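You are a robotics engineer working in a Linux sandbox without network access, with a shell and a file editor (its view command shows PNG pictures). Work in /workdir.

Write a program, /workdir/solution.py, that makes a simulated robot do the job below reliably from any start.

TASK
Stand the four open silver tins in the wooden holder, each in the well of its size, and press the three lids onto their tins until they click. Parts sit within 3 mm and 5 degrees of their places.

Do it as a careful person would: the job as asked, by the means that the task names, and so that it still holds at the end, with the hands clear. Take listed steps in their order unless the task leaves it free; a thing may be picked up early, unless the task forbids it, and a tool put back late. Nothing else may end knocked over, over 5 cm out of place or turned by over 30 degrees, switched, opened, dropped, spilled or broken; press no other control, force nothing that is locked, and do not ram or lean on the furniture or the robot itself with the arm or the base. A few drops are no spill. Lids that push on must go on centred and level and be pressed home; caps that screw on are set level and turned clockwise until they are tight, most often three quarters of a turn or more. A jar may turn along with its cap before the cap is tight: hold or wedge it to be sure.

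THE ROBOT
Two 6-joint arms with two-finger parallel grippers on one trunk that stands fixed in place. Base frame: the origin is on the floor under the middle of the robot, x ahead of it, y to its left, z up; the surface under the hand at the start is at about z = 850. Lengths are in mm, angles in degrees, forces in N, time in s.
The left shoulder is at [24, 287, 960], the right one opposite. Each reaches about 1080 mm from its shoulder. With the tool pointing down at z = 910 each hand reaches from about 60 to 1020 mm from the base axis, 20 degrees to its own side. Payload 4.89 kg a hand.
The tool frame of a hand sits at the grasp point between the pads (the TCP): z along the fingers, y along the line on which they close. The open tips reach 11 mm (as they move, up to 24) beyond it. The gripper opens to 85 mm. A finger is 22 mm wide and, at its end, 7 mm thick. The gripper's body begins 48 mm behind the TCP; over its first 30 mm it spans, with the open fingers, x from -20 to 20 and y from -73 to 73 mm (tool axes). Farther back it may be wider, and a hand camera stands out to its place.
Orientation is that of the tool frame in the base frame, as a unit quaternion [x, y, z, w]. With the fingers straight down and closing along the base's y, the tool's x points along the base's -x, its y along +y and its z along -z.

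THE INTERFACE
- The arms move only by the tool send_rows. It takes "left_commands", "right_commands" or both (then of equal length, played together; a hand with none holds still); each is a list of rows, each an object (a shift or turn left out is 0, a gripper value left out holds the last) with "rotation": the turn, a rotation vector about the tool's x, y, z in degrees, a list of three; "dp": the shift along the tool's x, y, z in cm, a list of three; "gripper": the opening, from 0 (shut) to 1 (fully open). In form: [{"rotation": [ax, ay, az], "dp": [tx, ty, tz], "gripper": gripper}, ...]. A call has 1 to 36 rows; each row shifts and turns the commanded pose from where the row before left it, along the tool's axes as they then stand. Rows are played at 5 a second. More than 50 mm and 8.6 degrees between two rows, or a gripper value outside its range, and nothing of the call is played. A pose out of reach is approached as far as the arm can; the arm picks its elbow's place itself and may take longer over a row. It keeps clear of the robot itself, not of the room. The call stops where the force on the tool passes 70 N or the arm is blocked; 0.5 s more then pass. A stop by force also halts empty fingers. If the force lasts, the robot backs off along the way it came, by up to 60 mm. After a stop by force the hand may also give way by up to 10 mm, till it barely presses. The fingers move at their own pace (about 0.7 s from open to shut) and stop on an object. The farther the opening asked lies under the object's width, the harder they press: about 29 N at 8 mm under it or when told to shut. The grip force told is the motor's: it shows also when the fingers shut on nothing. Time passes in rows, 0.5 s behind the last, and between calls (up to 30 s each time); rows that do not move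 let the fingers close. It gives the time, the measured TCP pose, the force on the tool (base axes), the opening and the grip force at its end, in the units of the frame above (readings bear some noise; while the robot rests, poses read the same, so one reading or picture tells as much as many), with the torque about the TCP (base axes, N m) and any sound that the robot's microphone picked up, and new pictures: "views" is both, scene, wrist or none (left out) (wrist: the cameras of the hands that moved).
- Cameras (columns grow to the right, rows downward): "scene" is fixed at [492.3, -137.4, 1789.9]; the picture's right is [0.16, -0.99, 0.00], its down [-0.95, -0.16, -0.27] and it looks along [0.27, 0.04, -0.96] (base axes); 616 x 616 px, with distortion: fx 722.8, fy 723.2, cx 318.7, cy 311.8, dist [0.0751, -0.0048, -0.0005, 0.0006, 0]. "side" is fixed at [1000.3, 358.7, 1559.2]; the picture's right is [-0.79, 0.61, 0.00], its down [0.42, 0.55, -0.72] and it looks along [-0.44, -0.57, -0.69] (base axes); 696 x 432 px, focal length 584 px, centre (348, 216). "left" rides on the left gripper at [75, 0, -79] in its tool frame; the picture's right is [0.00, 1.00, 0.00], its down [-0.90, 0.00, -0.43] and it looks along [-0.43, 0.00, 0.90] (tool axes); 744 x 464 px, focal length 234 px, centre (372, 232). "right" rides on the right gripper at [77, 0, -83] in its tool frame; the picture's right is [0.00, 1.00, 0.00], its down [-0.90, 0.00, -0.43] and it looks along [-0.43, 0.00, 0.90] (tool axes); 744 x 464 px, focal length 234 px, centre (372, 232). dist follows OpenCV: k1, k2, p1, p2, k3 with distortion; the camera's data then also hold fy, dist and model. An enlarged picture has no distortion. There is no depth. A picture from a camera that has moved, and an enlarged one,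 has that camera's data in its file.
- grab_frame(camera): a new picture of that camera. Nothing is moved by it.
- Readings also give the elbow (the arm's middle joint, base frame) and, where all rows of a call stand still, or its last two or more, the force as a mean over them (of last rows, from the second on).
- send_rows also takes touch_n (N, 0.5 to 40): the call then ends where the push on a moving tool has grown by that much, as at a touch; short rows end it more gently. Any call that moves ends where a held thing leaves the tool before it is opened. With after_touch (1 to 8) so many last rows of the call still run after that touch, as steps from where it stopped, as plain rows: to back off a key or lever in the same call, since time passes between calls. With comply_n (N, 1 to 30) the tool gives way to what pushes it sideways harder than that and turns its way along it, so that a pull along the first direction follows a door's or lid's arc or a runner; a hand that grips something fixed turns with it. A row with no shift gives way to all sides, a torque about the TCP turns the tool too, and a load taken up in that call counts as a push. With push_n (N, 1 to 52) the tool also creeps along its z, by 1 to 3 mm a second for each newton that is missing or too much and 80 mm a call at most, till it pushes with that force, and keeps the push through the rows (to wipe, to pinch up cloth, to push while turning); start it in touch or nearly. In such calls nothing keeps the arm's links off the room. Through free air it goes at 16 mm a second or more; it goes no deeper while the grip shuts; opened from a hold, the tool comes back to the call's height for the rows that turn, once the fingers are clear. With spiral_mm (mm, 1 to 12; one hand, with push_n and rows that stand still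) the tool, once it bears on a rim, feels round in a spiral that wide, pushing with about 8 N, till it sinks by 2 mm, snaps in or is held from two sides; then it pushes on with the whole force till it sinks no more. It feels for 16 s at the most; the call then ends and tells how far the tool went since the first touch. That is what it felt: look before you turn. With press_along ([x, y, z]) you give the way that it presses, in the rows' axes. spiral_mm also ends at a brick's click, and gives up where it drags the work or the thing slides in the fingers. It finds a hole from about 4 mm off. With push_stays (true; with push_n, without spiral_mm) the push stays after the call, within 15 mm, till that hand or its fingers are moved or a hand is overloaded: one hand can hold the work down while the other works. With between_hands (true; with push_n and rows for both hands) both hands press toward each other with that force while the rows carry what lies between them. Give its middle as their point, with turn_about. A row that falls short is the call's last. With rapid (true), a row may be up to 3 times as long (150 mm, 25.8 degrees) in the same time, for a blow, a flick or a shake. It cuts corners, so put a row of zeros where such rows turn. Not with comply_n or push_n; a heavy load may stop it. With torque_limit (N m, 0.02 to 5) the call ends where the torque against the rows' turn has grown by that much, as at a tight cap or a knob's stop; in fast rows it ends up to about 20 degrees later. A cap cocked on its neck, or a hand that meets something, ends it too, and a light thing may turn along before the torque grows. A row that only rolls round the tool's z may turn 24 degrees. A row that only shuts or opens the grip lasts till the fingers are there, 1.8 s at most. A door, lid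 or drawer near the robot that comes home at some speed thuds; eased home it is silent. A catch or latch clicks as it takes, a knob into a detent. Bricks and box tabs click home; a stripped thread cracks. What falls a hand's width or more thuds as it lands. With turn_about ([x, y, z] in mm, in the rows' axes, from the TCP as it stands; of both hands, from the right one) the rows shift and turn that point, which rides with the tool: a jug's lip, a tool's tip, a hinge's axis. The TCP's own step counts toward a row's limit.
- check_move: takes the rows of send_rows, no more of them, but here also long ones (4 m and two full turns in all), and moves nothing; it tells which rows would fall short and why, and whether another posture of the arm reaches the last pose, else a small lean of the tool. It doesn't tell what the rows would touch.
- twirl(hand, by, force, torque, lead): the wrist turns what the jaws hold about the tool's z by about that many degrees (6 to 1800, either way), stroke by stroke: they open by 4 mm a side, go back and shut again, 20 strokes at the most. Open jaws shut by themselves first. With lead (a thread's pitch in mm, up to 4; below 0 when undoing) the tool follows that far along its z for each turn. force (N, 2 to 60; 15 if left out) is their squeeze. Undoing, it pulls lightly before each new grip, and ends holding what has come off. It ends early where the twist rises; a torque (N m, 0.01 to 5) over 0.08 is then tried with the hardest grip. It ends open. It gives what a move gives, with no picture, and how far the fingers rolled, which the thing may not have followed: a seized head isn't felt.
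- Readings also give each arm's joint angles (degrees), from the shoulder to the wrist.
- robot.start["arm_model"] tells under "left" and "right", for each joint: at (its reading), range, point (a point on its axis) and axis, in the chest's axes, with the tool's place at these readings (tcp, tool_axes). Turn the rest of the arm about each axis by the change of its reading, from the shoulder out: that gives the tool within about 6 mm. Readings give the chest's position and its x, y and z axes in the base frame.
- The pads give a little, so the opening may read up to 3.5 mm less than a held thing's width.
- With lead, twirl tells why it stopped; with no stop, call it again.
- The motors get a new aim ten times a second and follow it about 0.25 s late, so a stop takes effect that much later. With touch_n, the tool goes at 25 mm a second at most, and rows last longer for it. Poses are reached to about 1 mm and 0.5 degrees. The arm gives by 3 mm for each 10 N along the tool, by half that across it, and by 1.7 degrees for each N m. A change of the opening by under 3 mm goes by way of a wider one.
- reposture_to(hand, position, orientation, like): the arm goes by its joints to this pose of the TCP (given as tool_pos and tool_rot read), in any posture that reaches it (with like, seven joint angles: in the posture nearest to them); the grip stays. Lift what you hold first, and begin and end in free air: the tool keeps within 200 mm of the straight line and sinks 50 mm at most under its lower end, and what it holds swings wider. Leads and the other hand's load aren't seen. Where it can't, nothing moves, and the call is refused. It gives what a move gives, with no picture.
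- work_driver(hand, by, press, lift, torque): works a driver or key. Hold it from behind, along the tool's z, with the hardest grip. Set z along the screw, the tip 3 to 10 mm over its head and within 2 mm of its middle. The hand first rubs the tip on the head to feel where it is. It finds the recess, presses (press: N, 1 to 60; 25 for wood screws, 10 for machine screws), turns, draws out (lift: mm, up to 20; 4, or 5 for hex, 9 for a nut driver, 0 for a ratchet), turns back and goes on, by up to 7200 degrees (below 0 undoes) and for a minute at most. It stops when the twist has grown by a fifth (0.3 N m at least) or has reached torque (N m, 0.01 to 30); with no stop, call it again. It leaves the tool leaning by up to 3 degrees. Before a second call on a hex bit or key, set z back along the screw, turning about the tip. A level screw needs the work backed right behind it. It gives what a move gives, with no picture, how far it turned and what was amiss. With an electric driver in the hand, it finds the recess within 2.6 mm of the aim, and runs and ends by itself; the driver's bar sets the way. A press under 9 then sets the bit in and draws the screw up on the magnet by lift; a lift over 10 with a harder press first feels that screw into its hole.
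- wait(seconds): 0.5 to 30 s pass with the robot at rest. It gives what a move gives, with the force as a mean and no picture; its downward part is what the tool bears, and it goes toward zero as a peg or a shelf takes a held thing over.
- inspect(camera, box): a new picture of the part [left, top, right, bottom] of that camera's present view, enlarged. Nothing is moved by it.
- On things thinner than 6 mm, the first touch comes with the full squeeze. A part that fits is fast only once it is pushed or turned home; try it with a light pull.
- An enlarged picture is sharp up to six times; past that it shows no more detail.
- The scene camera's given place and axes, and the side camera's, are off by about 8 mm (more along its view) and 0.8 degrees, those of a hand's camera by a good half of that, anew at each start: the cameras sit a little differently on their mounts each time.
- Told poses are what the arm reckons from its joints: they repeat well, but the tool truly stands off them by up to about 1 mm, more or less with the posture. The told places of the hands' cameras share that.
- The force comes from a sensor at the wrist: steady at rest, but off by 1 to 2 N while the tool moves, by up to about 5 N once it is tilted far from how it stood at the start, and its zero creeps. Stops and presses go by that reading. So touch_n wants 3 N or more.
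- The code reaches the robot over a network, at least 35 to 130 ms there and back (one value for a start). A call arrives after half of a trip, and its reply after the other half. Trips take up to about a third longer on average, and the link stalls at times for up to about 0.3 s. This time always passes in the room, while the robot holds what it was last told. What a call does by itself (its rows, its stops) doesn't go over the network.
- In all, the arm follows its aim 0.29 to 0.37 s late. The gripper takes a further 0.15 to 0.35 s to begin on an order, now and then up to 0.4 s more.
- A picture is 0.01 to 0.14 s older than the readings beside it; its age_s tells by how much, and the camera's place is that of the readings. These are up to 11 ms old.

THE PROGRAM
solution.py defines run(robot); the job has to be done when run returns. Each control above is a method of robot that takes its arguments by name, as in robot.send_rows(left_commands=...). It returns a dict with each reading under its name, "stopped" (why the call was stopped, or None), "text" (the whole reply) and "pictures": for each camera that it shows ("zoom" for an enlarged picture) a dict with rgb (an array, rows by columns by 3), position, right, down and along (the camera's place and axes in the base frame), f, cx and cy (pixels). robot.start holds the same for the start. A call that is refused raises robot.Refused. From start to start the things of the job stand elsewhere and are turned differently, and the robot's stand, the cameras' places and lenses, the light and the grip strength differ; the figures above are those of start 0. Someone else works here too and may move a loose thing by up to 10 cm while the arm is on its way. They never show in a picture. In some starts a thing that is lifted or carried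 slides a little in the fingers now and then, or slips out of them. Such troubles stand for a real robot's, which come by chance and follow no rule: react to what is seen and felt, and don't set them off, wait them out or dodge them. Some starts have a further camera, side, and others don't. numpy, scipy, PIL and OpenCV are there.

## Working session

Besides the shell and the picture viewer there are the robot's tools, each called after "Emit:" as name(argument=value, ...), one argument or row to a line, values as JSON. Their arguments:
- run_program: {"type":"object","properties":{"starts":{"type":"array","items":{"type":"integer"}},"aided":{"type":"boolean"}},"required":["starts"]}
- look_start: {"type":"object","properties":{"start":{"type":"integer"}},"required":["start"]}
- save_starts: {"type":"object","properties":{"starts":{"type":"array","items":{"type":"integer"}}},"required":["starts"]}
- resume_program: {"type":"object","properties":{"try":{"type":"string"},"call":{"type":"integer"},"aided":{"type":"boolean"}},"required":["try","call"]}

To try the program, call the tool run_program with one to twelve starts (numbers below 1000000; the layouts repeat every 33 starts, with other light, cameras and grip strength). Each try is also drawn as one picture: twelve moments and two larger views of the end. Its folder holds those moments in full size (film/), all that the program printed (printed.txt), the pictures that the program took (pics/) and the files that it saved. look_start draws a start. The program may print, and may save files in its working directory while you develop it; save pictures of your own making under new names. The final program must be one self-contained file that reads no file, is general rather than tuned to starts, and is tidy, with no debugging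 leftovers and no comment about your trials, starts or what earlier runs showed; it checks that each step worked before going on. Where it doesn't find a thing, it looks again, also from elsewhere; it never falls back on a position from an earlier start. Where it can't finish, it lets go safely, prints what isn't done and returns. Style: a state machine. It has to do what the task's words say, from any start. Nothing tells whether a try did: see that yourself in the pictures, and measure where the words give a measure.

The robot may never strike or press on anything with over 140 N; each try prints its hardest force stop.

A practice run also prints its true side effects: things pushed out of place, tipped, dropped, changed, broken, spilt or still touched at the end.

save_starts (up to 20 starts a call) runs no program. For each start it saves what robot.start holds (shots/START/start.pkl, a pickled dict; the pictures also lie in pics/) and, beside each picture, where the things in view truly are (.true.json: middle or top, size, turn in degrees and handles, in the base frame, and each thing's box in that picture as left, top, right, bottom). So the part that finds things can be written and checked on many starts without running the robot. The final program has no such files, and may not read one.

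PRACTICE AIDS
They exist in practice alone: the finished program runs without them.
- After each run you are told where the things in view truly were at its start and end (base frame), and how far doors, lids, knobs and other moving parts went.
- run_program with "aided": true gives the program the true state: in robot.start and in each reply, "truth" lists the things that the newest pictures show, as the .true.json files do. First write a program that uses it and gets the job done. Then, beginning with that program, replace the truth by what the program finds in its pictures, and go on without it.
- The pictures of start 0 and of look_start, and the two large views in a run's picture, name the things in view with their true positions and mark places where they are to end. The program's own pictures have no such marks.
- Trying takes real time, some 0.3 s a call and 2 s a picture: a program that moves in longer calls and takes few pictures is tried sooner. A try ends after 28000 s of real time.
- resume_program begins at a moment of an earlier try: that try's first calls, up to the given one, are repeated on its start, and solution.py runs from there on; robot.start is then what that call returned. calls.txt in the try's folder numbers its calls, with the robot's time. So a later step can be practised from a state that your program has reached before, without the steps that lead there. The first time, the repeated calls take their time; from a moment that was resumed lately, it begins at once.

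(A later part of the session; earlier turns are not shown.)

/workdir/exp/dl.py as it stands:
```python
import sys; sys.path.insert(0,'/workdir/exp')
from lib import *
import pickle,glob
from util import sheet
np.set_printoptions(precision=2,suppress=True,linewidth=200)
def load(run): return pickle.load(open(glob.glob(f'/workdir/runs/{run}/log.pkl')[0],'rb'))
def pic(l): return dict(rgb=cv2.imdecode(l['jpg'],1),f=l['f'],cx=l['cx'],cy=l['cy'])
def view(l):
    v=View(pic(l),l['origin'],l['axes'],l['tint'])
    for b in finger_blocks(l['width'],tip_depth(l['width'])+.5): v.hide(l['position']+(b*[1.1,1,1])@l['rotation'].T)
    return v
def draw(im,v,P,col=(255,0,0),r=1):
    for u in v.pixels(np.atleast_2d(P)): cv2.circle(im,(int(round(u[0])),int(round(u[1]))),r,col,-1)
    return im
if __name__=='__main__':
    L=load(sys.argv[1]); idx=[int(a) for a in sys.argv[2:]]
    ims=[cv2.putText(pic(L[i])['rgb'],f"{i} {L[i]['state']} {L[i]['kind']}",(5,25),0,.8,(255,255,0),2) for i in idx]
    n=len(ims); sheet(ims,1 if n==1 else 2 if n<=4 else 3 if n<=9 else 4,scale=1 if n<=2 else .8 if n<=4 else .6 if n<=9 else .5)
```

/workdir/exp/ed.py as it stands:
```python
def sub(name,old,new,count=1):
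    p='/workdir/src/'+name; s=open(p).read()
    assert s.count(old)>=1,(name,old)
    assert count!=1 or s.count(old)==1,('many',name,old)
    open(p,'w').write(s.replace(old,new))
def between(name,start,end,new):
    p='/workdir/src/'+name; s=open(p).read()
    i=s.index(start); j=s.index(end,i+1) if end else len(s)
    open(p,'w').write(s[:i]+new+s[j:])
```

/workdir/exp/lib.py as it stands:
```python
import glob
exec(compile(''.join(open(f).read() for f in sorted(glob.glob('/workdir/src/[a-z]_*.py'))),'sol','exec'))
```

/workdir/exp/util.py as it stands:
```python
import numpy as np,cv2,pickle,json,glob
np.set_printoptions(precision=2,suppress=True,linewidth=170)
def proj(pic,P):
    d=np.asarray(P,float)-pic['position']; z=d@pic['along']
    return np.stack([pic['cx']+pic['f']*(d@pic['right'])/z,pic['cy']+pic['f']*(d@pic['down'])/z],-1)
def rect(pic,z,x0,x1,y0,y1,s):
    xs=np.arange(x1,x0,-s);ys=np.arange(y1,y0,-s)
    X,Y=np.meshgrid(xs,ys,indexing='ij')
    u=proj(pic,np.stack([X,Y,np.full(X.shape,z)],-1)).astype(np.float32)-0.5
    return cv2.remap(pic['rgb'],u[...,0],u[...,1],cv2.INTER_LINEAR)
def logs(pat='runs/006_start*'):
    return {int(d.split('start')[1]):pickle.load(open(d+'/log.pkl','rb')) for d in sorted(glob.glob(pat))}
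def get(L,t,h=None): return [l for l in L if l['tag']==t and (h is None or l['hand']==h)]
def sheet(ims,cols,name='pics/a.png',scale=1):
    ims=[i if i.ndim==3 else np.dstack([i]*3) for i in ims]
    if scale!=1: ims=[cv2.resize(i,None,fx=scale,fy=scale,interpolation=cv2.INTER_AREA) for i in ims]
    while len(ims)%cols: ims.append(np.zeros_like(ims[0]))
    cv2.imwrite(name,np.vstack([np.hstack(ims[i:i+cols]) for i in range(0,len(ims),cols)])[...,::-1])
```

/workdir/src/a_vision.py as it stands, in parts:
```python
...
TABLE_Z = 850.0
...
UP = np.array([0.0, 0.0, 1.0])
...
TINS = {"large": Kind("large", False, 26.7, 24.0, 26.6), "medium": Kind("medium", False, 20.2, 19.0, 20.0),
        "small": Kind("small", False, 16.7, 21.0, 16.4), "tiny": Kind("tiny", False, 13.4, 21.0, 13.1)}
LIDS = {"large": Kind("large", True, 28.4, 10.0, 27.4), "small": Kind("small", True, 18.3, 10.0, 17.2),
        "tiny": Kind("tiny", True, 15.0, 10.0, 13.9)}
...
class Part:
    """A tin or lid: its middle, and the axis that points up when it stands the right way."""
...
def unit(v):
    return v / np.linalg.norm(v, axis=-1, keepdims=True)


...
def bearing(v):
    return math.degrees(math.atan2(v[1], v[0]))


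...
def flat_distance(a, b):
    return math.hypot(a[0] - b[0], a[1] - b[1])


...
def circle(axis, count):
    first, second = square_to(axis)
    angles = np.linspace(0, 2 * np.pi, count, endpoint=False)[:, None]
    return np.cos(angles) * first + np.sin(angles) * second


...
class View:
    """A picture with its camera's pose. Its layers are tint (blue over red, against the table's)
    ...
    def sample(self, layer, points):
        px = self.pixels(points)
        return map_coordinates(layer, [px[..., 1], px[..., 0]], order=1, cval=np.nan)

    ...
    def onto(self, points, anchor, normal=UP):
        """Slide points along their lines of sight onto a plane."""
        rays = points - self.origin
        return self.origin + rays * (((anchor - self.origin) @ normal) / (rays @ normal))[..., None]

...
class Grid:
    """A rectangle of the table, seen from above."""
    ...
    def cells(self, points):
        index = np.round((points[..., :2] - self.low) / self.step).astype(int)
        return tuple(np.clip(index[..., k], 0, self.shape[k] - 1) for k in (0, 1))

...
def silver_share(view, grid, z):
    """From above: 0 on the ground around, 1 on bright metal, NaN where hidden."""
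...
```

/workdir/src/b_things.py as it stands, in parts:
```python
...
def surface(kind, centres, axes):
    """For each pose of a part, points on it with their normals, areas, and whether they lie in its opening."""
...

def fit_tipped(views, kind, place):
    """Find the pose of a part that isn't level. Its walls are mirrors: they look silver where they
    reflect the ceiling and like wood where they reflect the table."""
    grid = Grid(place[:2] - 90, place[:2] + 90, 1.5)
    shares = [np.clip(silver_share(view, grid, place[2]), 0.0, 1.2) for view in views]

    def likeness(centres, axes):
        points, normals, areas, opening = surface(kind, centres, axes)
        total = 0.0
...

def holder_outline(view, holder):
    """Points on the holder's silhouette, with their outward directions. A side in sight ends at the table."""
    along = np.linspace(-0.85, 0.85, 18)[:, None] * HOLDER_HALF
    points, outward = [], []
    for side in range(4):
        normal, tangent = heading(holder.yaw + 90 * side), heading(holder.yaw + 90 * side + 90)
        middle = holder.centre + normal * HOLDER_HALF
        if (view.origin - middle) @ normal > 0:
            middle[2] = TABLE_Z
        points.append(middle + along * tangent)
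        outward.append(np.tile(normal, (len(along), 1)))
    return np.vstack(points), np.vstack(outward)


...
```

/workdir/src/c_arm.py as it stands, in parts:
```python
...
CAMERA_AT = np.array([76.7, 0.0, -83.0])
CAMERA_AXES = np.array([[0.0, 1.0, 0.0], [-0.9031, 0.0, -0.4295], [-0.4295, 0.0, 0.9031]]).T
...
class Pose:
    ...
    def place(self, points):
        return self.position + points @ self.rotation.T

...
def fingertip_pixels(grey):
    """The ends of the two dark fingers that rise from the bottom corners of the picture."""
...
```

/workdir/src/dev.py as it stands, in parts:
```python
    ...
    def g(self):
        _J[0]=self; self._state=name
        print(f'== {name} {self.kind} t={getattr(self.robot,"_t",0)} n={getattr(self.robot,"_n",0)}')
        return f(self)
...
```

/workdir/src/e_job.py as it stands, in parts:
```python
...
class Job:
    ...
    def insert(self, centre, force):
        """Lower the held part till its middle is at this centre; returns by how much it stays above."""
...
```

```bash
cd /workdir && grep cal runs/008_start0/dev.txt runs/008_start17/dev.txt; python3 - <<'EOF'
import sys; sys.path.insert(0,'exp')
from dl import *
ims=[]
for r in('008_start0','008_start17'):
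    L=load(r)
    for l in (L[0],L[-1]):
        p=pic(l); g=np.exp(View(p,CAMERA_AT,CAMERA_AXES).light)-8
        try: print(fingertip_pixels(g))
        except Exception as e: print(e)
        d=(g<.62*np.median(g[:150])); im=p['rgb'].copy(); im[d,0]=200; ims.append(im)
sheet(ims,2,scale=.7)
EOF
cut -c1-230 runs/008_start9/dev.txt | grep -v "^   scene\|== choose\|== locate" | sed -n 1,150p
```

```text
runs/008_start0/dev.txt:== calibrate None t=0.0 n=0
runs/008_start0/dev.txt:   cal right [ 6.6 -0.6  3.1] [0.44, 0.16, 0.08] -0.28
runs/008_start0/dev.txt:   cal failed the fingers don't show in the picture
runs/008_start0/dev.txt:   cal failed the fingers don't show in the picture
runs/008_start0/dev.txt:   cal failed the fingers don't show in the picture
runs/008_start0/dev.txt:   cal failed the fingers don't show in the picture
runs/008_start0/dev.txt:A hand camera can't be calibrated.
runs/008_start17/dev.txt:== calibrate None t=0.0 n=0
runs/008_start17/dev.txt:   cal right [-3.5 -0.7 12.9] [0.02, 0.57, 0.03] -0.28
runs/008_start17/dev.txt:   cal failed the fingers' edges don't fit
runs/008_start17/dev.txt:   cal failed the fingers don't show in the picture
runs/008_start17/dev.txt:   cal failed the fingers' edges don't fit
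runs/008_start17/dev.txt:   cal failed the fingers don't show in the picture
runs/008_start17/dev.txt:A hand camera can't be calibrated.
[[133.  168. ]
 [613.5 167. ]]
the fingers don't show in the picture
[[ 96.5 154. ]
 [640.5 152. ]]
the fingers don't show in the picture
== calibrate None t=0.0 n=0
   cal right [ 4.6  4.4 -5.4] [0.82, 0.27, 0.52] -0.37
   cal left [-0.6 -0.2  2.4] [-0.15, 0.03, 0.01] -0.28
== survey None t=9.3 n=6
   look 2 right [ 783.6 -148.5 1100.7]
   look 3 right [ 796.6 -231.7 1102.8]
   holder (array([874. ,  44.5, 872. ]), np.float64(-90.53))
   look 4 left [ 799.3  171.2 1099.5]
   look 5 left [ 780.5   88.8 1102.4]
   holder (array([875.2,  43.2, 872. ]), np.float64(-90.21))
   look 6 left [ 579.8   38.  1102. ]
   look 7 left [ 539.7  -37.  1101.8]
   look 8 right [ 892.3 -208.4 1012.8]
   look 9 right [ 901.  -289.2 1014. ]
== pick large tin t=38.3 n=24
   plan [ 899.7 -246.4  874. ] tilt 0 brg 0 ('right', array([ 901.9, -246.4,  895.4]), 0, 16, array([913.2,   7.8, 896.9]), 20, 16, True, 8.6)
   look 10 right [ 901.5 -246.4  939.9]
   disc (array([0.6, 0.1, 0. ]), 'r 26.09/26.60 sh 0.94 tilt 0.0', array([ 900.3, -246.4,  886. ]))
   call 28 right {'touch_n': 4.0} [902.4, -246.2, 894.9] F [0.1, 0.0, 0.7] w 63.1   []
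   call 29 right {} [902.4, -246.3, 894.9] F [-0.2, 0.1, 0.8] w 53.2   []
   look 11 right [ 902.4 -246.3  894.9]
   disc (array([0.9, 0.1, 0. ]), 'r 26.10/26.60 sh 0.90 tilt 0.0', array([ 901.2, -246.2,  886. ]))
== seat large tin t=48.2 n=30
   look 12 right [914.    7.8 942.3]
   disc (array([-0. , -0.4,  0. ]), 'r 26.71/26.10 sh 0.94 tilt 0.7', array([912.8,   7.2, 933.4]))
   look 13 right [914.    7.8 942.3]
   holder (array([873.3,  45.4, 872. ]), np.float64(-0.77))
   call 37 right {'touch_n': 4.0} [910.3, 9.0, 904.0] F [1.1, 0.1, 1.5] w 53.2  stopped in row 9 (right hand): the force on the tool changed []
   call 38 right {'push_n': 8, 'spiral_mm': 4} [911.2, 9.2, 895.4] F [0.5, -0.2, 1.6] w 53.2  stopped in row 3 (right hand): it sank and bears again, or i [[0.9, 0.3, -8.0]]
   call 39 right {} [911.2, 9.1, 895.4] F [0.3, 0.1, 0.4] w 62.4   []
== verify large tin t=65.1 n=40
   look 14 right [892.7   3.5 955.5]
   disc (array([ 0.5, -0.2,  0. ]), 'r 26.38/26.60 sh 0.99 tilt 0.0', array([909.3,   8.8, 887.5]))
   look 15 right [ 833.5 -115.8 1012.6]
   look 16 right [ 847.9 -198.7 1010.7]
   holder None
== pick medium tin t=70.5 n=46
   plan [ 840.3 -157.8  871.5] tilt 0 brg 0 ('right', array([ 840.3, -157.8,  895.1]), 10, 0, array([834. ,  -3. , 896.6]), 20, 0, True, 0.0)
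   look 17 right [ 841.1 -157.8  940.1]
   disc (array([1. , 0.4, 0. ]), 'r 19.64/20.00 sh 0.97 tilt 0.0', array([ 841.3, -157.5,  881. ]))
   call 50 right {'touch_n': 4.0} [841.1, -157.0, 895.1] F [0.1, -0.1, 0.4] w 50.4   []
   call 51 right {} [841.1, -156.9, 895.3] F [0.0, -0.1, 0.4] w 40.0   []
   look 18 right [ 841.1 -156.9  895.3]
   disc (array([0.3, 0.1, 0. ]), 'r 19.51/20.00 sh 0.86 tilt 0.0', array([ 841.5, -156.7,  881. ]))
== seat medium tin t=79.7 n=52
   look 19 right [833.6  -3.4 940.9]
   disc (array([-0.1, -0.3,  0. ]), 'r 19.77/19.51 sh 0.78 tilt 0.7', array([833.9,  -3.5, 926.6]))
   look 20 right [833.6  -3.4 940.9]
   holder None
seat (medium tin): the holder isn't where it was
== recover medium tin t=83.5 n=56
== set_down medium tin t=85.5 n=57
   call 61 right {'touch_n': 4.0} [559.1, -0.3, 883.3] F [0.1, -0.3, 0.5] w 40.0  stopped in row 10 (right hand): the force on the tool change []
   call 62 right {} [559.1, -0.3, 883.3] F [-0.1, -0.4, -0.1] w 49.1   []
   look 21 right [538.8  36.8 999.7]
   look 22 right [579.7 -37.4 999. ]
   look 23 right [ 539.    35.8 1000.3]
   look 24 right [578.3 -38.2 999.7]
== pick medium tin t=105.1 n=71
   plan [558.6  -1.2 859.5] tilt 0 brg 0 ('right', array([558.6,  -1.2, 883.1]), 30, 0, array([834. ,  -3. , 896.6]), 20, 0, True, 0.0)
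   look 25 right [559.1  -1.4 927.8]
   disc (array([0.6, 0.2, 0. ]), 'r 19.65/20.00 sh 1.00 tilt 0.0', array([559.2,  -1. , 869. ]))
   call 75 right {'touch_n': 4.0} [559.1, -1.6, 883.3] F [0.1, -0.4, 0.4] w 50.0   []
   call 76 right {} [559.1, -1.6, 883.4] F [0.1, -0.4, 0.4] w 39.6   []
   look 26 right [559.1  -1.6 883.4]
   disc (array([0.3, 0.1, 0. ]), 'r 19.73/20.00 sh 0.94 tilt 0.0', array([559.7,  -1.4, 869. ]))
== seat medium tin t=114.6 n=77
   look 27 right [834.7  -1.9 941.5]
   disc (array([0.1, 0. , 0. ]), 'r 19.77/19.73 sh 0.76 tilt 0.1', array([835.4,  -1.7, 927.1]))
   look 28 right [834.7  -1.9 941.5]
   holder None
seat (medium tin): the holder isn't where it was
== recover medium tin t=119.2 n=81
== set_down medium tin t=121.1 n=82
   call 86 right {'touch_n': 4.0} [559.3, -0.0, 883.3] F [0.0, -0.2, 1.1] w 39.6  stopped in row 10 (right hand): the force on the tool change []
   call 87 right {} [559.2, -0.0, 883.3] F [-0.1, -0.6, 0.3] w 48.9   []
   look 29 right [539.6  36.7 999.2]
   look 30 right [580.5 -36.9 999.1]
   look 31 right [539.1  35.6 999. ]
   look 32 right [579.4 -38.  999.8]
== pick medium tin t=140.6 n=96
   plan [559.5  -1.3 859.5] tilt 0 brg 0 ('right', array([559.5,  -1.3, 883.1]), 30, 0, array([834. ,  -3. , 896.6]), 20, 0, True, 0.0)
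   look 33 right [559.3  -0.9 928.9]
   disc (array([0.4, 0.6, 0. ]), 'r 19.69/20.00 sh 1.00 tilt 0.0', array([559.9,  -0.7, 869. ]))
   call 100 right {'touch_n': 4.0} [560.3, -0.7, 883.7] F [0.0, -0.6, 0.3] w 50.8   []
   call 101 right {} [560.4, -0.7, 883.8] F [0.2, -0.6, 0.3] w 40.5   []
   look 34 right [560.4  -0.7 883.8]
   disc (array([0.4, 0.1, 0. ]), 'r 19.72/20.00 sh 0.92 tilt 0.0', array([560.4,  -0.8, 869. ]))
== seat medium tin t=150.2 n=102
   look 35 right [834.2  -2.8 942.2]
   disc (array([0.1, 0. , 0. ]), 'r 19.79/19.72 sh 0.75 tilt 0.4', array([834.3,  -2.9, 927.4]))
   look 36 right [834.2  -2.8 942.2]
   holder None
seat (medium tin): the holder isn't where it was
== recover medium tin t=154.7 n=106
== set_down medium tin t=156.6 n=107
   call 111 right {'touch_n': 4.0} [560.2, 0.1, 883.9] F [0.3, -0.7, 0.5] w 40.5  stopped in row 11 (right hand): the force on the tool change []
   call 112 right {} [560.2, -0.0, 883.9] F [0.2, -0.7, 0.0] w 49.1   []
   look 37 right [540.   37.1 999.9]
   look 38 right [580.3 -37.2 999.7]
   look 39 right [ 895.8 -102.3 1009.8]
   look 40 right [ 916.8 -183.  1011.8]
   holder None
== pick small tin t=177.5 n=121
   plan [ 928.3 -138.   872.5] tilt 0 brg 0 ('right', array([ 926.5, -138.3,  889.9]), 10, 6, array([536.6, 114.8, 877.9]), 40, 6, False, 26.2)
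   look 41 right [ 926.  -137.7  934.5]
   disc None
pick (small tin): the small tin isn't where it was expected
== recover small tin t=180.1 n=123
   call 124 right {} [925.9, -137.8, 934.7] F [0.2, -0.3, 0.4] w 51.9   []
   look 42 right [ 886.4 -101.4 1059.7]
   look 43 right [ 900.6 -186.  1058.5]
   holder (array([873.1,  44.9, 872. ]), np.float64(-90.57))
   look 44 right [ 932.3 -126.3 1008. ]
   look 45 right [ 948.9 -210.2 1009.5]
== pick small tin t=191.4 n=133
   plan [ 972.2 -163.5  872.5] tilt 0 brg 0 ('right', array([ 972.9, -162.9,  898.2]), 40, 16, array([837.6,   9.6, 899.7]), 20, 16, True, 12.2)
   look 46 right [ 972.9 -162.8  943.9]
   disc (array([ 1.2, -0.2,  0. ]), 'r 15.96/16.40 sh 0.93 tilt 0.0', array([ 973.4, -163.7,  883. ]))
   call 137 right {'touch_n': 4.0} [974.6, -162.9, 898.0] F [0.5, -0.2, 0.8] w 43.3   []
   call 138 right {} [974.6, -162.9, 898.1] F [0.2, 0.0, 0.6] w 32.8   []
   look 47 right [ 974.6 -162.9  898.1]
   disc (array([1.1, 1.1, 0. ]), 'r 15.09/16.40 sh 0.86 tilt 0.0', array([ 974.6, -162.7,  883. ]))
== seat small tin t=201.2 n=139
   look 48 right [837.1   9.9 944.7]
   disc (array([-1. , -0.7,  0. ]), 'r 16.43/15.09 sh 0.74 tilt 0.4', array([836.1,   9.3, 929.6]))
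   disc (array([-0.3,  1.2, -1.1]), 'r 15.09/15.09 sh 0.76 tilt 2.5', array([836.8,  11.2, 928.5]))
   look 49 right [837.1   9.9 944.7]
   holder (array([874.5,  44.1, 872. ]), np.float64(-0.16))
   call 147 right {'touch_n': 4.0} [838.7, 7.4, 907.1] F [0.4, 0.4, 1.2] w 32.8  stopped in row 10 (right hand): the force on the tool change []
   call 148 right {'push_n': 8, 'spiral_mm': 4} [839.7, 6.4, 899.3] F [-0.2, 0.0, 1.2] w 32.8  stopped in row 3 (right hand): it sank and bears again, or i [[0.5, -0.9, -7.6]]
   call 149 right {} [839.7, 6.4, 899.4] F [-0.1, 0.2, 0.4] w 42.0   []
== verify small tin t=219.6 n=150
   look 50 right [836.4   7.8 954.1]
   disc (array([-0.4, -2.2,  0. ]), 'r 16.25/16.40 sh 0.97 tilt 0.0', array([838. ,   6. , 884.5]))
== study tiny tin t=221.9 n=152
   look 51 right [ 989.4 -288.6  947.1]
   look 52 right [ 993.6 -321.7  941.3]
   study [1009.5 -288.   864.3] None
== study tiny tin t=228.1 n=156
   look 53 right [1000.2 -312.5  946.9]
   look 54 right [1004.3 -351.4  938.9]
   study [1023.5 -313.4  865.6] None
== study tiny tin t=234.7 n=160
   look 55 right [ 723.8 -260.9  952.9]
   look 56 right [ 723.2 -260.6  954. ]
   look 57 right [ 722.7 -261.1  953.6]
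   study [ 722.9 -261.1  868.8] ('tiny tin', array([ 725.6, -259.6,  861.2]), 91, 0, 0.05)
== pick tiny tin t=247.6 n=167
   plan [ 725.6 -259.6  861.2] tilt 91 brg -0 ('right', array([ 726.4, -259.6,  881.8]), 0, -2, array([538.3, 116.3, 884. ]), 40, -1, False, 85.8)
```

View /workdir/pics/a.png

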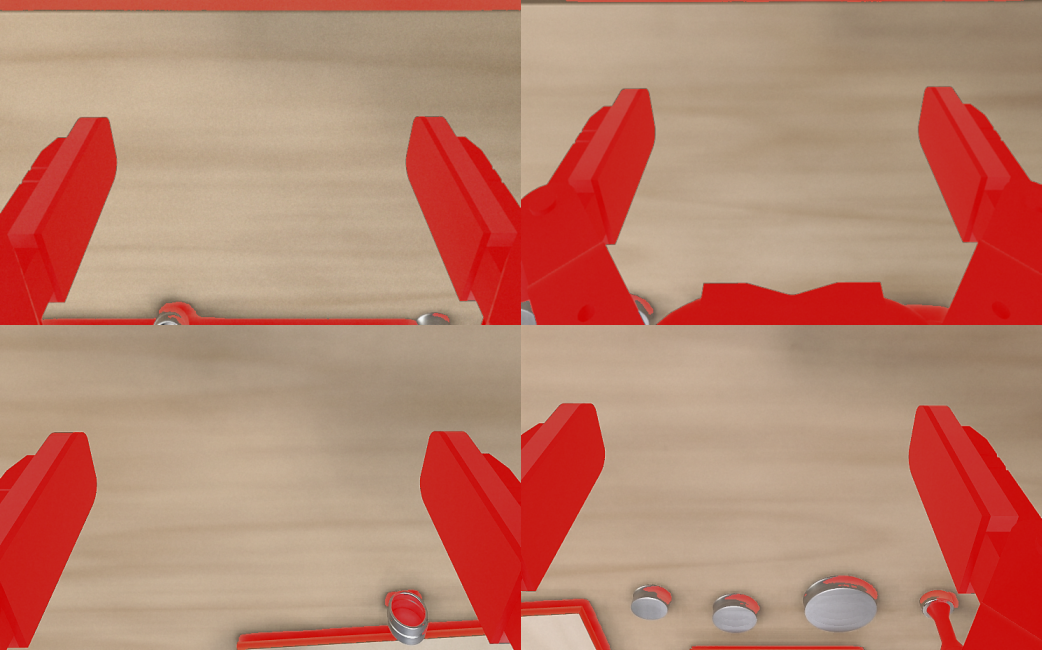

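```bash
cd /workdir && python3 - <<'EOF'
import sys; sys.path.insert(0,'exp')
from dl import *
L=load('008_start9'); ims=[]
for i in (47,48,11):
    v=view(L[i]); ims+= [pic(L[i])['rgb'], np.nan_to_num((v.tint+.3)*300).clip(0,255).astype(np.uint8)]
ims=ims[0::2]+ims[1::2]+[pic(L[i])['rgb'] for i in (55,56,57)]
sheet(ims,3,scale=.7)
EOF
```

```text
(no output)
```

View /workdir/pics/a.png

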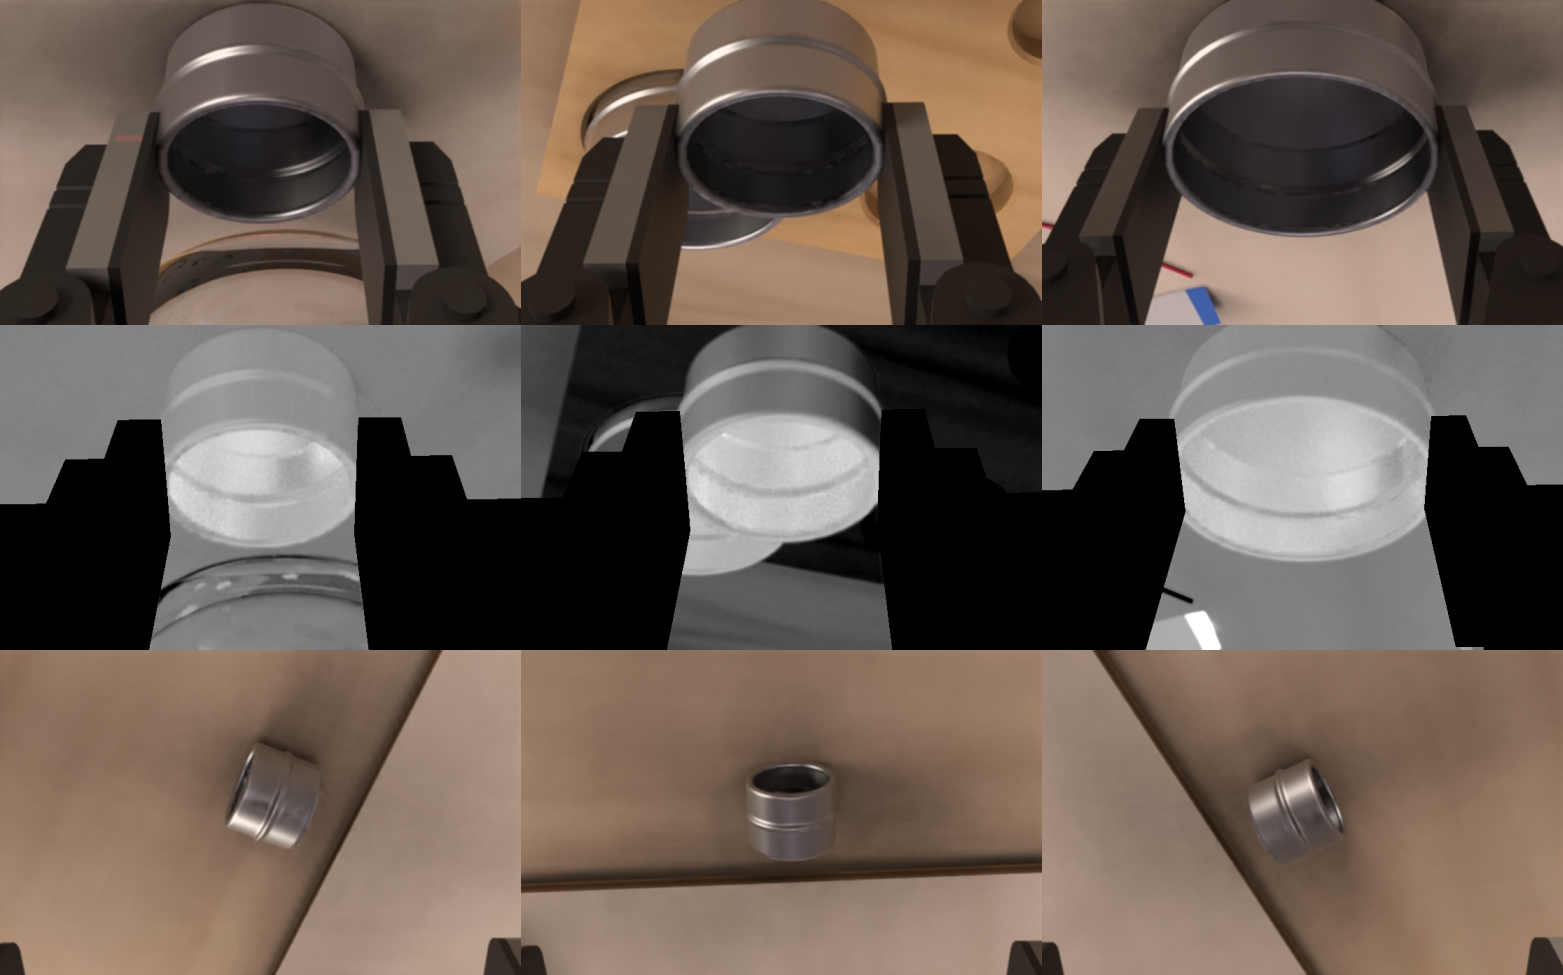

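```bash
cd /workdir && cut -c1-230 runs/008_start9/dev.txt | grep  "plan\|study \[\|call\|disc\|holder" | sed -n '62,140p'
```

```text
   study [1009.5 -288.   864.3] None
   study [1023.5 -313.4  865.6] None
   study [ 722.9 -261.1  868.8] ('tiny tin', array([ 725.6, -259.6,  861.2]), 91, 0, 0.05)
   plan [ 725.6 -259.6  861.2] tilt 91 brg -0 ('right', array([ 726.4, -259.6,  881.8]), 0, -2, array([538.3, 116.3, 884. ]), 40, -1, False, 85.8)
   call 170 right {'touch_n': 4.0} [726.6, -259.9, 881.2] F [0.4, -0.3, 0.2] w 43.3   []
   call 171 right {} [726.5, -259.9, 881.2] F [-0.4, 0.2, -0.1] w 26.5   []
   call 176 right {'touch_n': 4.0} [538.2, 116.3, 881.5] F [0.4, 0.0, 1.0] w 26.5  stopped in row 11 (right hand): the force on the tool change []
   call 177 right {} [538.2, 116.3, 881.5] F [-0.1, 0.0, 0.4] w 35.1   []
   study [541.4 108.9 868.2] ('tiny tin', array([542.4, 109.8, 861.5]), 94, -136, 0.1)
   plan [542.4 109.8 861.5] tilt 94 brg -136 ('right', array([541.9, 109.3, 882.2]), 44, 2, array([538.6, 116.5, 884. ]), 40, -2, False, 85.2)
   call 195 right {'touch_n': 4.0} [541.7, 109.0, 882.3] F [0.8, -0.1, 0.1] w 43.3   []
   call 196 right {} [541.8, 109.0, 882.4] F [0.1, 0.1, 0.0] w 26.0   []
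   call 201 right {'touch_n': 4.0} [538.2, 116.4, 882.7] F [0.3, -0.5, 1.5] w 26.0  stopped in row 12 (right hand): the force on the tool change []
   call 202 right {} [538.2, 116.4, 882.7] F [0.4, -0.9, 0.5] w 35.1   []
   study [537.2 115.4 866.2] ('tiny tin', array([538.2, 116.6, 861.7]), 95, -137, 0.13)
   plan [538.2 116.6 861.7] tilt 95 brg -137 ('right', array([537.4, 115.8, 882.3]), 43, 3, array([538.6, 116.5, 884. ]), 40, -2, False, 85.3)
   call 220 right {'touch_n': 4.0} [537.7, 116.0, 882.7] F [-0.3, -0.5, 0.6] w 43.3   []
   call 221 right {} [537.6, 116.0, 882.8] F [-0.2, -0.3, 0.3] w 26.0   []
   call 226 right {'touch_n': 4.0} [539.2, 116.5, 882.4] F [-0.1, -0.8, 1.3] w 26.0  stopped in row 11 (right hand): the force on the tool change []
   call 227 right {} [539.2, 116.5, 882.4] F [-0.1, -0.8, 0.4] w 35.1   []
   plan [559.8   0.4 859.5] tilt 0 brg 0 ('left', array([561.2,  -0.4, 884.8]), -30, 10, array([911.4,  78.5, 898.3]), -60, 10, True, 4.0)
   disc (array([0.4, 0.2, 0. ]), 'r 19.69/20.00 sh 0.99 tilt 0.0', array([560.2,   0.6, 869. ]))
   call 242 left {'touch_n': 4.0} [561.8, -0.6, 884.9] F [-0.9, -1.7, 0.2] w 50.4   []
   call 243 left {} [561.8, -0.6, 884.9] F [-0.8, -1.6, 0.4] w 39.6   []
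   disc (array([ 0.2, -0.2,  0. ]), 'r 19.53/20.00 sh 0.85 tilt 0.0', array([560.2,   0.1, 869. ]))
   disc (array([-0. ,  0.3,  0. ]), 'r 19.60/19.53 sh 0.98 tilt 0.3', array([910.1,  80.7, 926.5]))
   holder (array([872.8,  43.8, 872. ]), np.float64(0.34))
   call 251 left {'touch_n': 4.0} [909.5, 79.1, 898.5] F [-0.2, -1.1, 0.4] w 39.6  stopped in row 17 (left hand): the force on the tool changed []
   call 252 left {} [909.5, 79.1, 898.5] F [-0.4, -1.1, -0.1] w 48.9   []
   disc (array([-0.5,  0.3,  0. ]), 'r 19.79/20.00 sh 1.00 tilt 0.0', array([908.1,  80.3, 882.5]))
   study [1009.5 -288.   864.3] ('tiny tin', array([1013.7, -287.7,  855.6]), 108, 111, 0.34)
   plan [1013.7 -287.7  855.6] tilt 108 brg 111 None
   study [1012.  -287.3  860.2] None
   study [1032.4 -318.   857.1] None
   study [1044.3 -362.   882.5] None
   study [1061.7 -387.3  865.2] None
   study [1045.3 -420.6  875.6] None
   study [1026.9 -457.7  869.5] None
   study [1013.5 -486.2  868.9] None
   study [ 928.4 -470.6  859.6] None
   study [1071.7 -495.5  871.7] None
   study [1024.7 -512.5  891.2] None
   study [1092.2 -555.5  837. ] None
   study [980.  137.6 855.5] ('tiny tin', array([983.7, 136.6, 844.1]), 94, 22, 0.08)
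   plan [983.7 136.6 844.1] tilt 94 brg 22 None
   call 314 left {} [959.7, 141.4, 937.3] F [-0.4, -1.7, -0.1] w 84.8   []
   holder (array([874.,  43., 872.]), np.float64(-89.94))
   study [983.5 139.1 853. ] ('tiny tin', array([987.1, 138.6, 843.8]), 110, -133, 0.14)
   plan [987.1 138.6 843.8] tilt 110 brg -133 None
   call 324 left {} [962.9, 142.6, 934.7] F [-0.2, -2.0, 0.2] w 84.8   []
   study [981.8 139.4 855.5] ('tiny tin', array([985.1, 134.6, 842.1]), 96, 22, 0.05)
   plan [985.1 134.6 842.1] tilt 96 brg 22 None
   call 334 left {} [961.1, 142.2, 937.6] F [-0.5, -2.4, -0.1] w 84.8   []
   holder (array([874.2,  42.9, 872. ]), np.float64(-89.9))
   study [982.6 139.4 854.8] ('tiny tin', array([984.1, 133.7, 842.1]), 94, 23, 0.07)
   plan [984.1 133.7 842.1] tilt 94 brg 23 None
   call 344 left {} [962.3, 142.9, 937.7] F [-0.7, -2.1, 0.0] w 84.8   []
   study [981.6 139.7 855.7] ('tiny tin', array([984.8, 135.6, 843.2]), 91, 21, 0.08)
   plan [984.8 135.6 843.2] tilt 91 brg 21 None
   call 354 left {} [961.0, 143.3, 938.2] F [-0.4, -1.9, -0.2] w 84.8   []
   holder (array([874. ,  42.9, 872. ]), np.float64(-89.82))
   study [982.2 139.3 854.2] ('tiny tin', array([983.1, 135.1, 843.3]), 94, 24, 0.13)
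   plan [983.1 135.1 843.3] tilt 94 brg 24 None
   call 364 left {} [961.3, 142.3, 936.4] F [-0.6, -2.5, 0.4] w 84.8   []
   holder (array([874. ,  42.8, 872. ]), np.float64(-89.99))
   plan [726.1 104.1 855. ] tilt 0 brg 0 ('right', array([728.2, 105.8, 874.4]), 40, 16, array([912.4,   8.2, 902.9]), 30, 16, True, 14.3)
   disc (array([ 0.6, -0.9,  0. ]), 'r 27.11/27.40 sh 0.99 tilt 0.0', array([726.6, 103.1, 860. ]))
   call 379 right {'touch_n': 4.0} [728.1, 105.1, 874.9] F [-0.3, -0.5, 0.4] w 67.2   []
   call 380 right {} [728.1, 105.0, 874.8] F [-0.5, 0.0, 0.4] w 56.0   []
   disc (array([0.3, 0.3, 0. ]), 'r 26.89/27.40 sh 1.00 tilt 0.0', array([726.6, 103.9, 860. ]))
   disc (array([ 0.2, -0.1,  0. ]), 'r 26.88/26.89 sh 0.98 tilt 0.2', array([911.1,   7.3, 933.8]))
   disc (array([-0.4,  0.9,  0. ]), 'r 26.56/26.60 sh 1.00 tilt 0.0', array([909.6,   7.7, 887.5]))
   call 388 right {'touch_n': 4.0} [911.3, 8.4, 904.9] F [0.2, 0.0, 1.3] w 56.0  stopped in row 16 (right hand): the force on the tool change []
   call 389 right {'touch_n': 14} [911.0, 8.4, 900.2] F [-0.7, -0.4, 13.0] w 56.4 snap  []
   call 390 right {} [910.9, 8.6, 899.5] F [-0.2, -0.1, 0.4] w 65.7   []
   disc (array([-0.6,  0.6,  0. ]), 'r 27.10/27.40 sh 1.00 tilt 0.0', array([909.3,   7.4, 888.5]))
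   call 396 right {'touch_n': 30} [914.0, 9.4, 914.7] F [-1.2, -0.4, 3.3] w 0.0  stopped in row 33 (right hand): the force on the tool change []
   plan [757.7   7.1 855. ] tilt 0 brg 0 ('left', array([757.7,   7.1, 875.1]), -20, 0, array([838. ,   6.8, 900.6]), -30, 0, True, 5.8)
   disc (array([1. , 1.3, 0. ]), 'r 17.04/17.20 sh 0.97 tilt 0.0', array([758.8,   8.3, 860. ]))
```

```bash
cd /workdir && python3 - <<'EOF'
import sys; sys.path.insert(0,'exp')
from ed import *
between('b_things.py','def fit_tipped','def holder_outline','''def metal_and_shade(view, grid, z):
    """From above: how silver each spot is, and how much it looks like the dark inside of a tin."""
    share = silver_share(view, grid, z)
    silver = np.clip(np.minimum(share, (2.6 - share) / 0.6), 0.0, 1.0)
    light = view.sample(view.light, grid.points(z))
    return np.stack([silver, silver * np.clip((np.nanmedian(light) - light - 0.35) / 0.4, 0.0, 1.0)], -1)


def fit_tipped(views, kind, place):
    """Find the pose of a part that isn't level. Its walls are mirrors: they look silver where they
    reflect the ceiling and like wood where they reflect the table. Its opening is dark."""
    grid = Grid(place[:2] - 90, place[:2] + 90, 1.0)
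    maps = [metal_and_shade(view, grid, place[2]) for view in views]

    def likeness(centres, axes):
        points, normals, areas, opening = surface(kind, centres, axes)
        total = -10 * np.maximum(0.0, TABLE_Z - 3 - points[..., 2].min(1)) ** 2
        for view, looks in zip(views, maps):
            sight = unit(points - view.origin)
            facing = np.maximum(0.0, -np.sum(sight * normals, -1))
            skyward = np.clip((sight[..., 2] + 2 * facing * normals[..., 2] + 0.3) / 0.5, 0, 1)
            expected = np.where(opening[:, None], [1.0, 0.8], [0.25, 0.1] + skyward[..., None] * [0.7, 0.0])
            seen = looks[grid.cells(view.onto(points, place))]
            total += np.nansum(areas * facing * np.sum(expected * (2 * seen - expected), -1), axis=1)
        return total

    random = np.random.default_rng(1)
    centres, axes = place + random.normal(0, 4, (1500, 3)), unit(random.normal(size=(1500, 3)))
    for spread in (1.0, 0.8, 0.6, 0.45, 0.3, 0.2, 0.15, 0.1):
        best = np.argsort(-likeness(centres, axes))[:50].repeat(10)
        centres = centres[best] + random.normal(0, 2.5 * spread, (500, 3))
        axes = unit(axes[best] + random.normal(0, 0.2 * spread, (500, 3)))
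    scores = likeness(centres, axes)
    part, explicable = Part(kind, centres[scores.argmax()], axes[scores.argmax()]), 1.0
    for view, looks in zip(views, maps):
        around = np.linalg.norm(grid.points(place[2]) - view.onto(part.centre, place), axis=-1) < kind.radius + 20
        explicable += np.nansum(looks[around & (looks[..., 0] > 0.3)] ** 2) * unit(view.origin - place)[2]
    return replace(part, misfit=1 - scores.max() / explicable)


''')
EOF
cat > exp/t6.py <<'EOF'
import sys; sys.path.insert(0,'exp')
from dl import *
import time
def groups(L):
    G=[]
    for i,l in enumerate(L):
        if l['state']=='study':
            if G and G[-1][-1]==i-1 and np.allclose(L[i-1]['target'],l['target']): G[-1].append(i)
            else: G.append([i])
    return G
if __name__=='__main__':
  for r in sys.argv[1:]:
    L=load(r)
    for g in groups(L):
        V=[view(L[i]) for i in g]; place=L[g[0]]['target']; T=L[g[-1]]['truth']
        t=min([t for t in T.values() if 'size' in t],key=lambda t:flat_distance(t['centre'],place)); t=t if flat_distance(t['centre'],place)<20 else None
        t0=time.time()
        P=[fit_tipped(V,k,place) for k in (TINS['tiny'],TINS['small'],LIDS['tiny'])]
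        tint=np.nanmedian(V[0].sample(V[0].tint,place+circle(UP,12)*4))
        print(r,g,t and (t['name'],t['tilt']),'tint %.2f'%tint,'%.1fs'%(time.time()-t0),[(round(p.tilt),round(bearing(p.axis)),round(float(p.misfit),2)) for p in P],t and P[0].centre-t['centre'])
EOF
python3 exp/t6.py 008_start9
```

```text
008_start9 [51, 52] None tint 0.27 1.2s [(109, 96, 0.6), (151, -169, 0.67), (26, 9, 0.57)] None
008_start9 [53, 54] None tint 0.26 1.1s [(115, -33, 0.66), (153, 180, 0.73), (28, 9, 0.59)] None
008_start9 [55, 56, 57] ('tiny silver tin', 89) tint 0.27 1.7s [(89, 6, 0.16), (134, 175, 0.4), (55, -175, 0.24)] [ 1.18 -1.25 -2.62]
008_start9 [60, 61, 62] ('tiny silver tin', 89) tint 0.28 1.7s [(93, -140, 0.14), (127, 133, 0.34), (33, -59, 0.26)] [ 1.63  0.21 -2.47]
008_start9 [65, 66, 67] ('tiny silver tin', 89) tint 0.29 1.7s [(93, -138, 0.18), (130, 138, 0.38), (33, -56, 0.28)] [ 0.55 -0.28 -2.15]
008_start9 [77, 78] None tint 0.27 1.1s [(115, -37, 0.61), (150, -169, 0.67), (26, 6, 0.57)] None
008_start9 [81, 82] None tint 0.27 1.1s [(114, -35, 0.64), (149, -162, 0.7), (25, 12, 0.59)] None
008_start9 [83, 84] None tint 0.26 1.1s [(115, -33, 0.73), (153, 175, 0.76), (29, -6, 0.69)] None
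008_start9 [85, 86] None tint 0.24 1.1s [(113, -33, 0.7), (154, 133, 0.71), (22, -1, 0.67)] None
008_start9 [87] None tint 0.24 0.6s [(122, -77, 0.63), (129, -86, 0.66), (20, -21, 0.65)] None
008_start9 [88, 89] None tint 0.23 1.1s [(161, -140, 0.52), (97, -13, 0.55), (97, 167, 0.6)] None
008_start9 [90, 91] None tint 0.28 1.1s [(107, 45, 0.56), (154, -169, 0.62), (68, -160, 0.61)] None
008_start9 [92, 93] None tint 0.27 1.1s [(118, -1, 0.6), (151, -176, 0.63), (0, 53, 0.56)] None
008_start9 [94, 95, 96] None tint 0.20 1.6s [(121, 19, 0.73), (120, 26, 0.75), (38, -17, 0.75)] None
008_start9 [97] None tint 0.26 0.6s [(64, -125, 0.67), (120, 27, 0.63), (62, -170, 0.68)] None
008_start9 [98, 99] None tint 0.24 1.1s [(156, 2, 0.69), (147, -38, 0.63), (60, 159, 0.66)] None
008_start9 [100] None tint 0.08 0.7s [(86, 47, 0.86), (165, 132, 0.93), (22, -160, 0.81)] None
008_start9 [101, 102] ('blue binder clip', 3) tint 0.93 1.1s [(153, 147, 0.97), (151, 156, 1.19), (30, -19, 0.85)] [-0.71  0.13  7.82]
008_start9 [105, 106] ('blue binder clip', 3) tint 0.79 1.3s [(154, 144, 0.9), (156, 154, 1.27), (31, -22, 0.84)] [-2.03  1.55  8.36]
008_start9 [109, 110] ('blue binder clip', 3) tint 0.90 1.5s [(151, 154, 0.94), (153, 158, 1.28), (30, -34, 0.89)] [-0.72 -0.5   7.68]
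008_start9 [113, 114] ('blue binder clip', 3) tint 0.87 1.2s [(152, 142, 0.94), (152, 156, 1.17), (32, -18, 0.83)] [-2.81  0.79  7.74]
008_start9 [117, 118] ('blue binder clip', 3) tint 0.91 1.3s [(154, 134, 0.97), (153, 149, 1.31), (30, -35, 0.84)] [-1.22  0.42  7.37]
008_start9 [121, 122] ('blue binder clip', 3) tint 0.86 1.2s [(152, 142, 0.89), (151, 158, 1.1), (30, -37, 0.81)] [-2.67  0.67  7.72]
```

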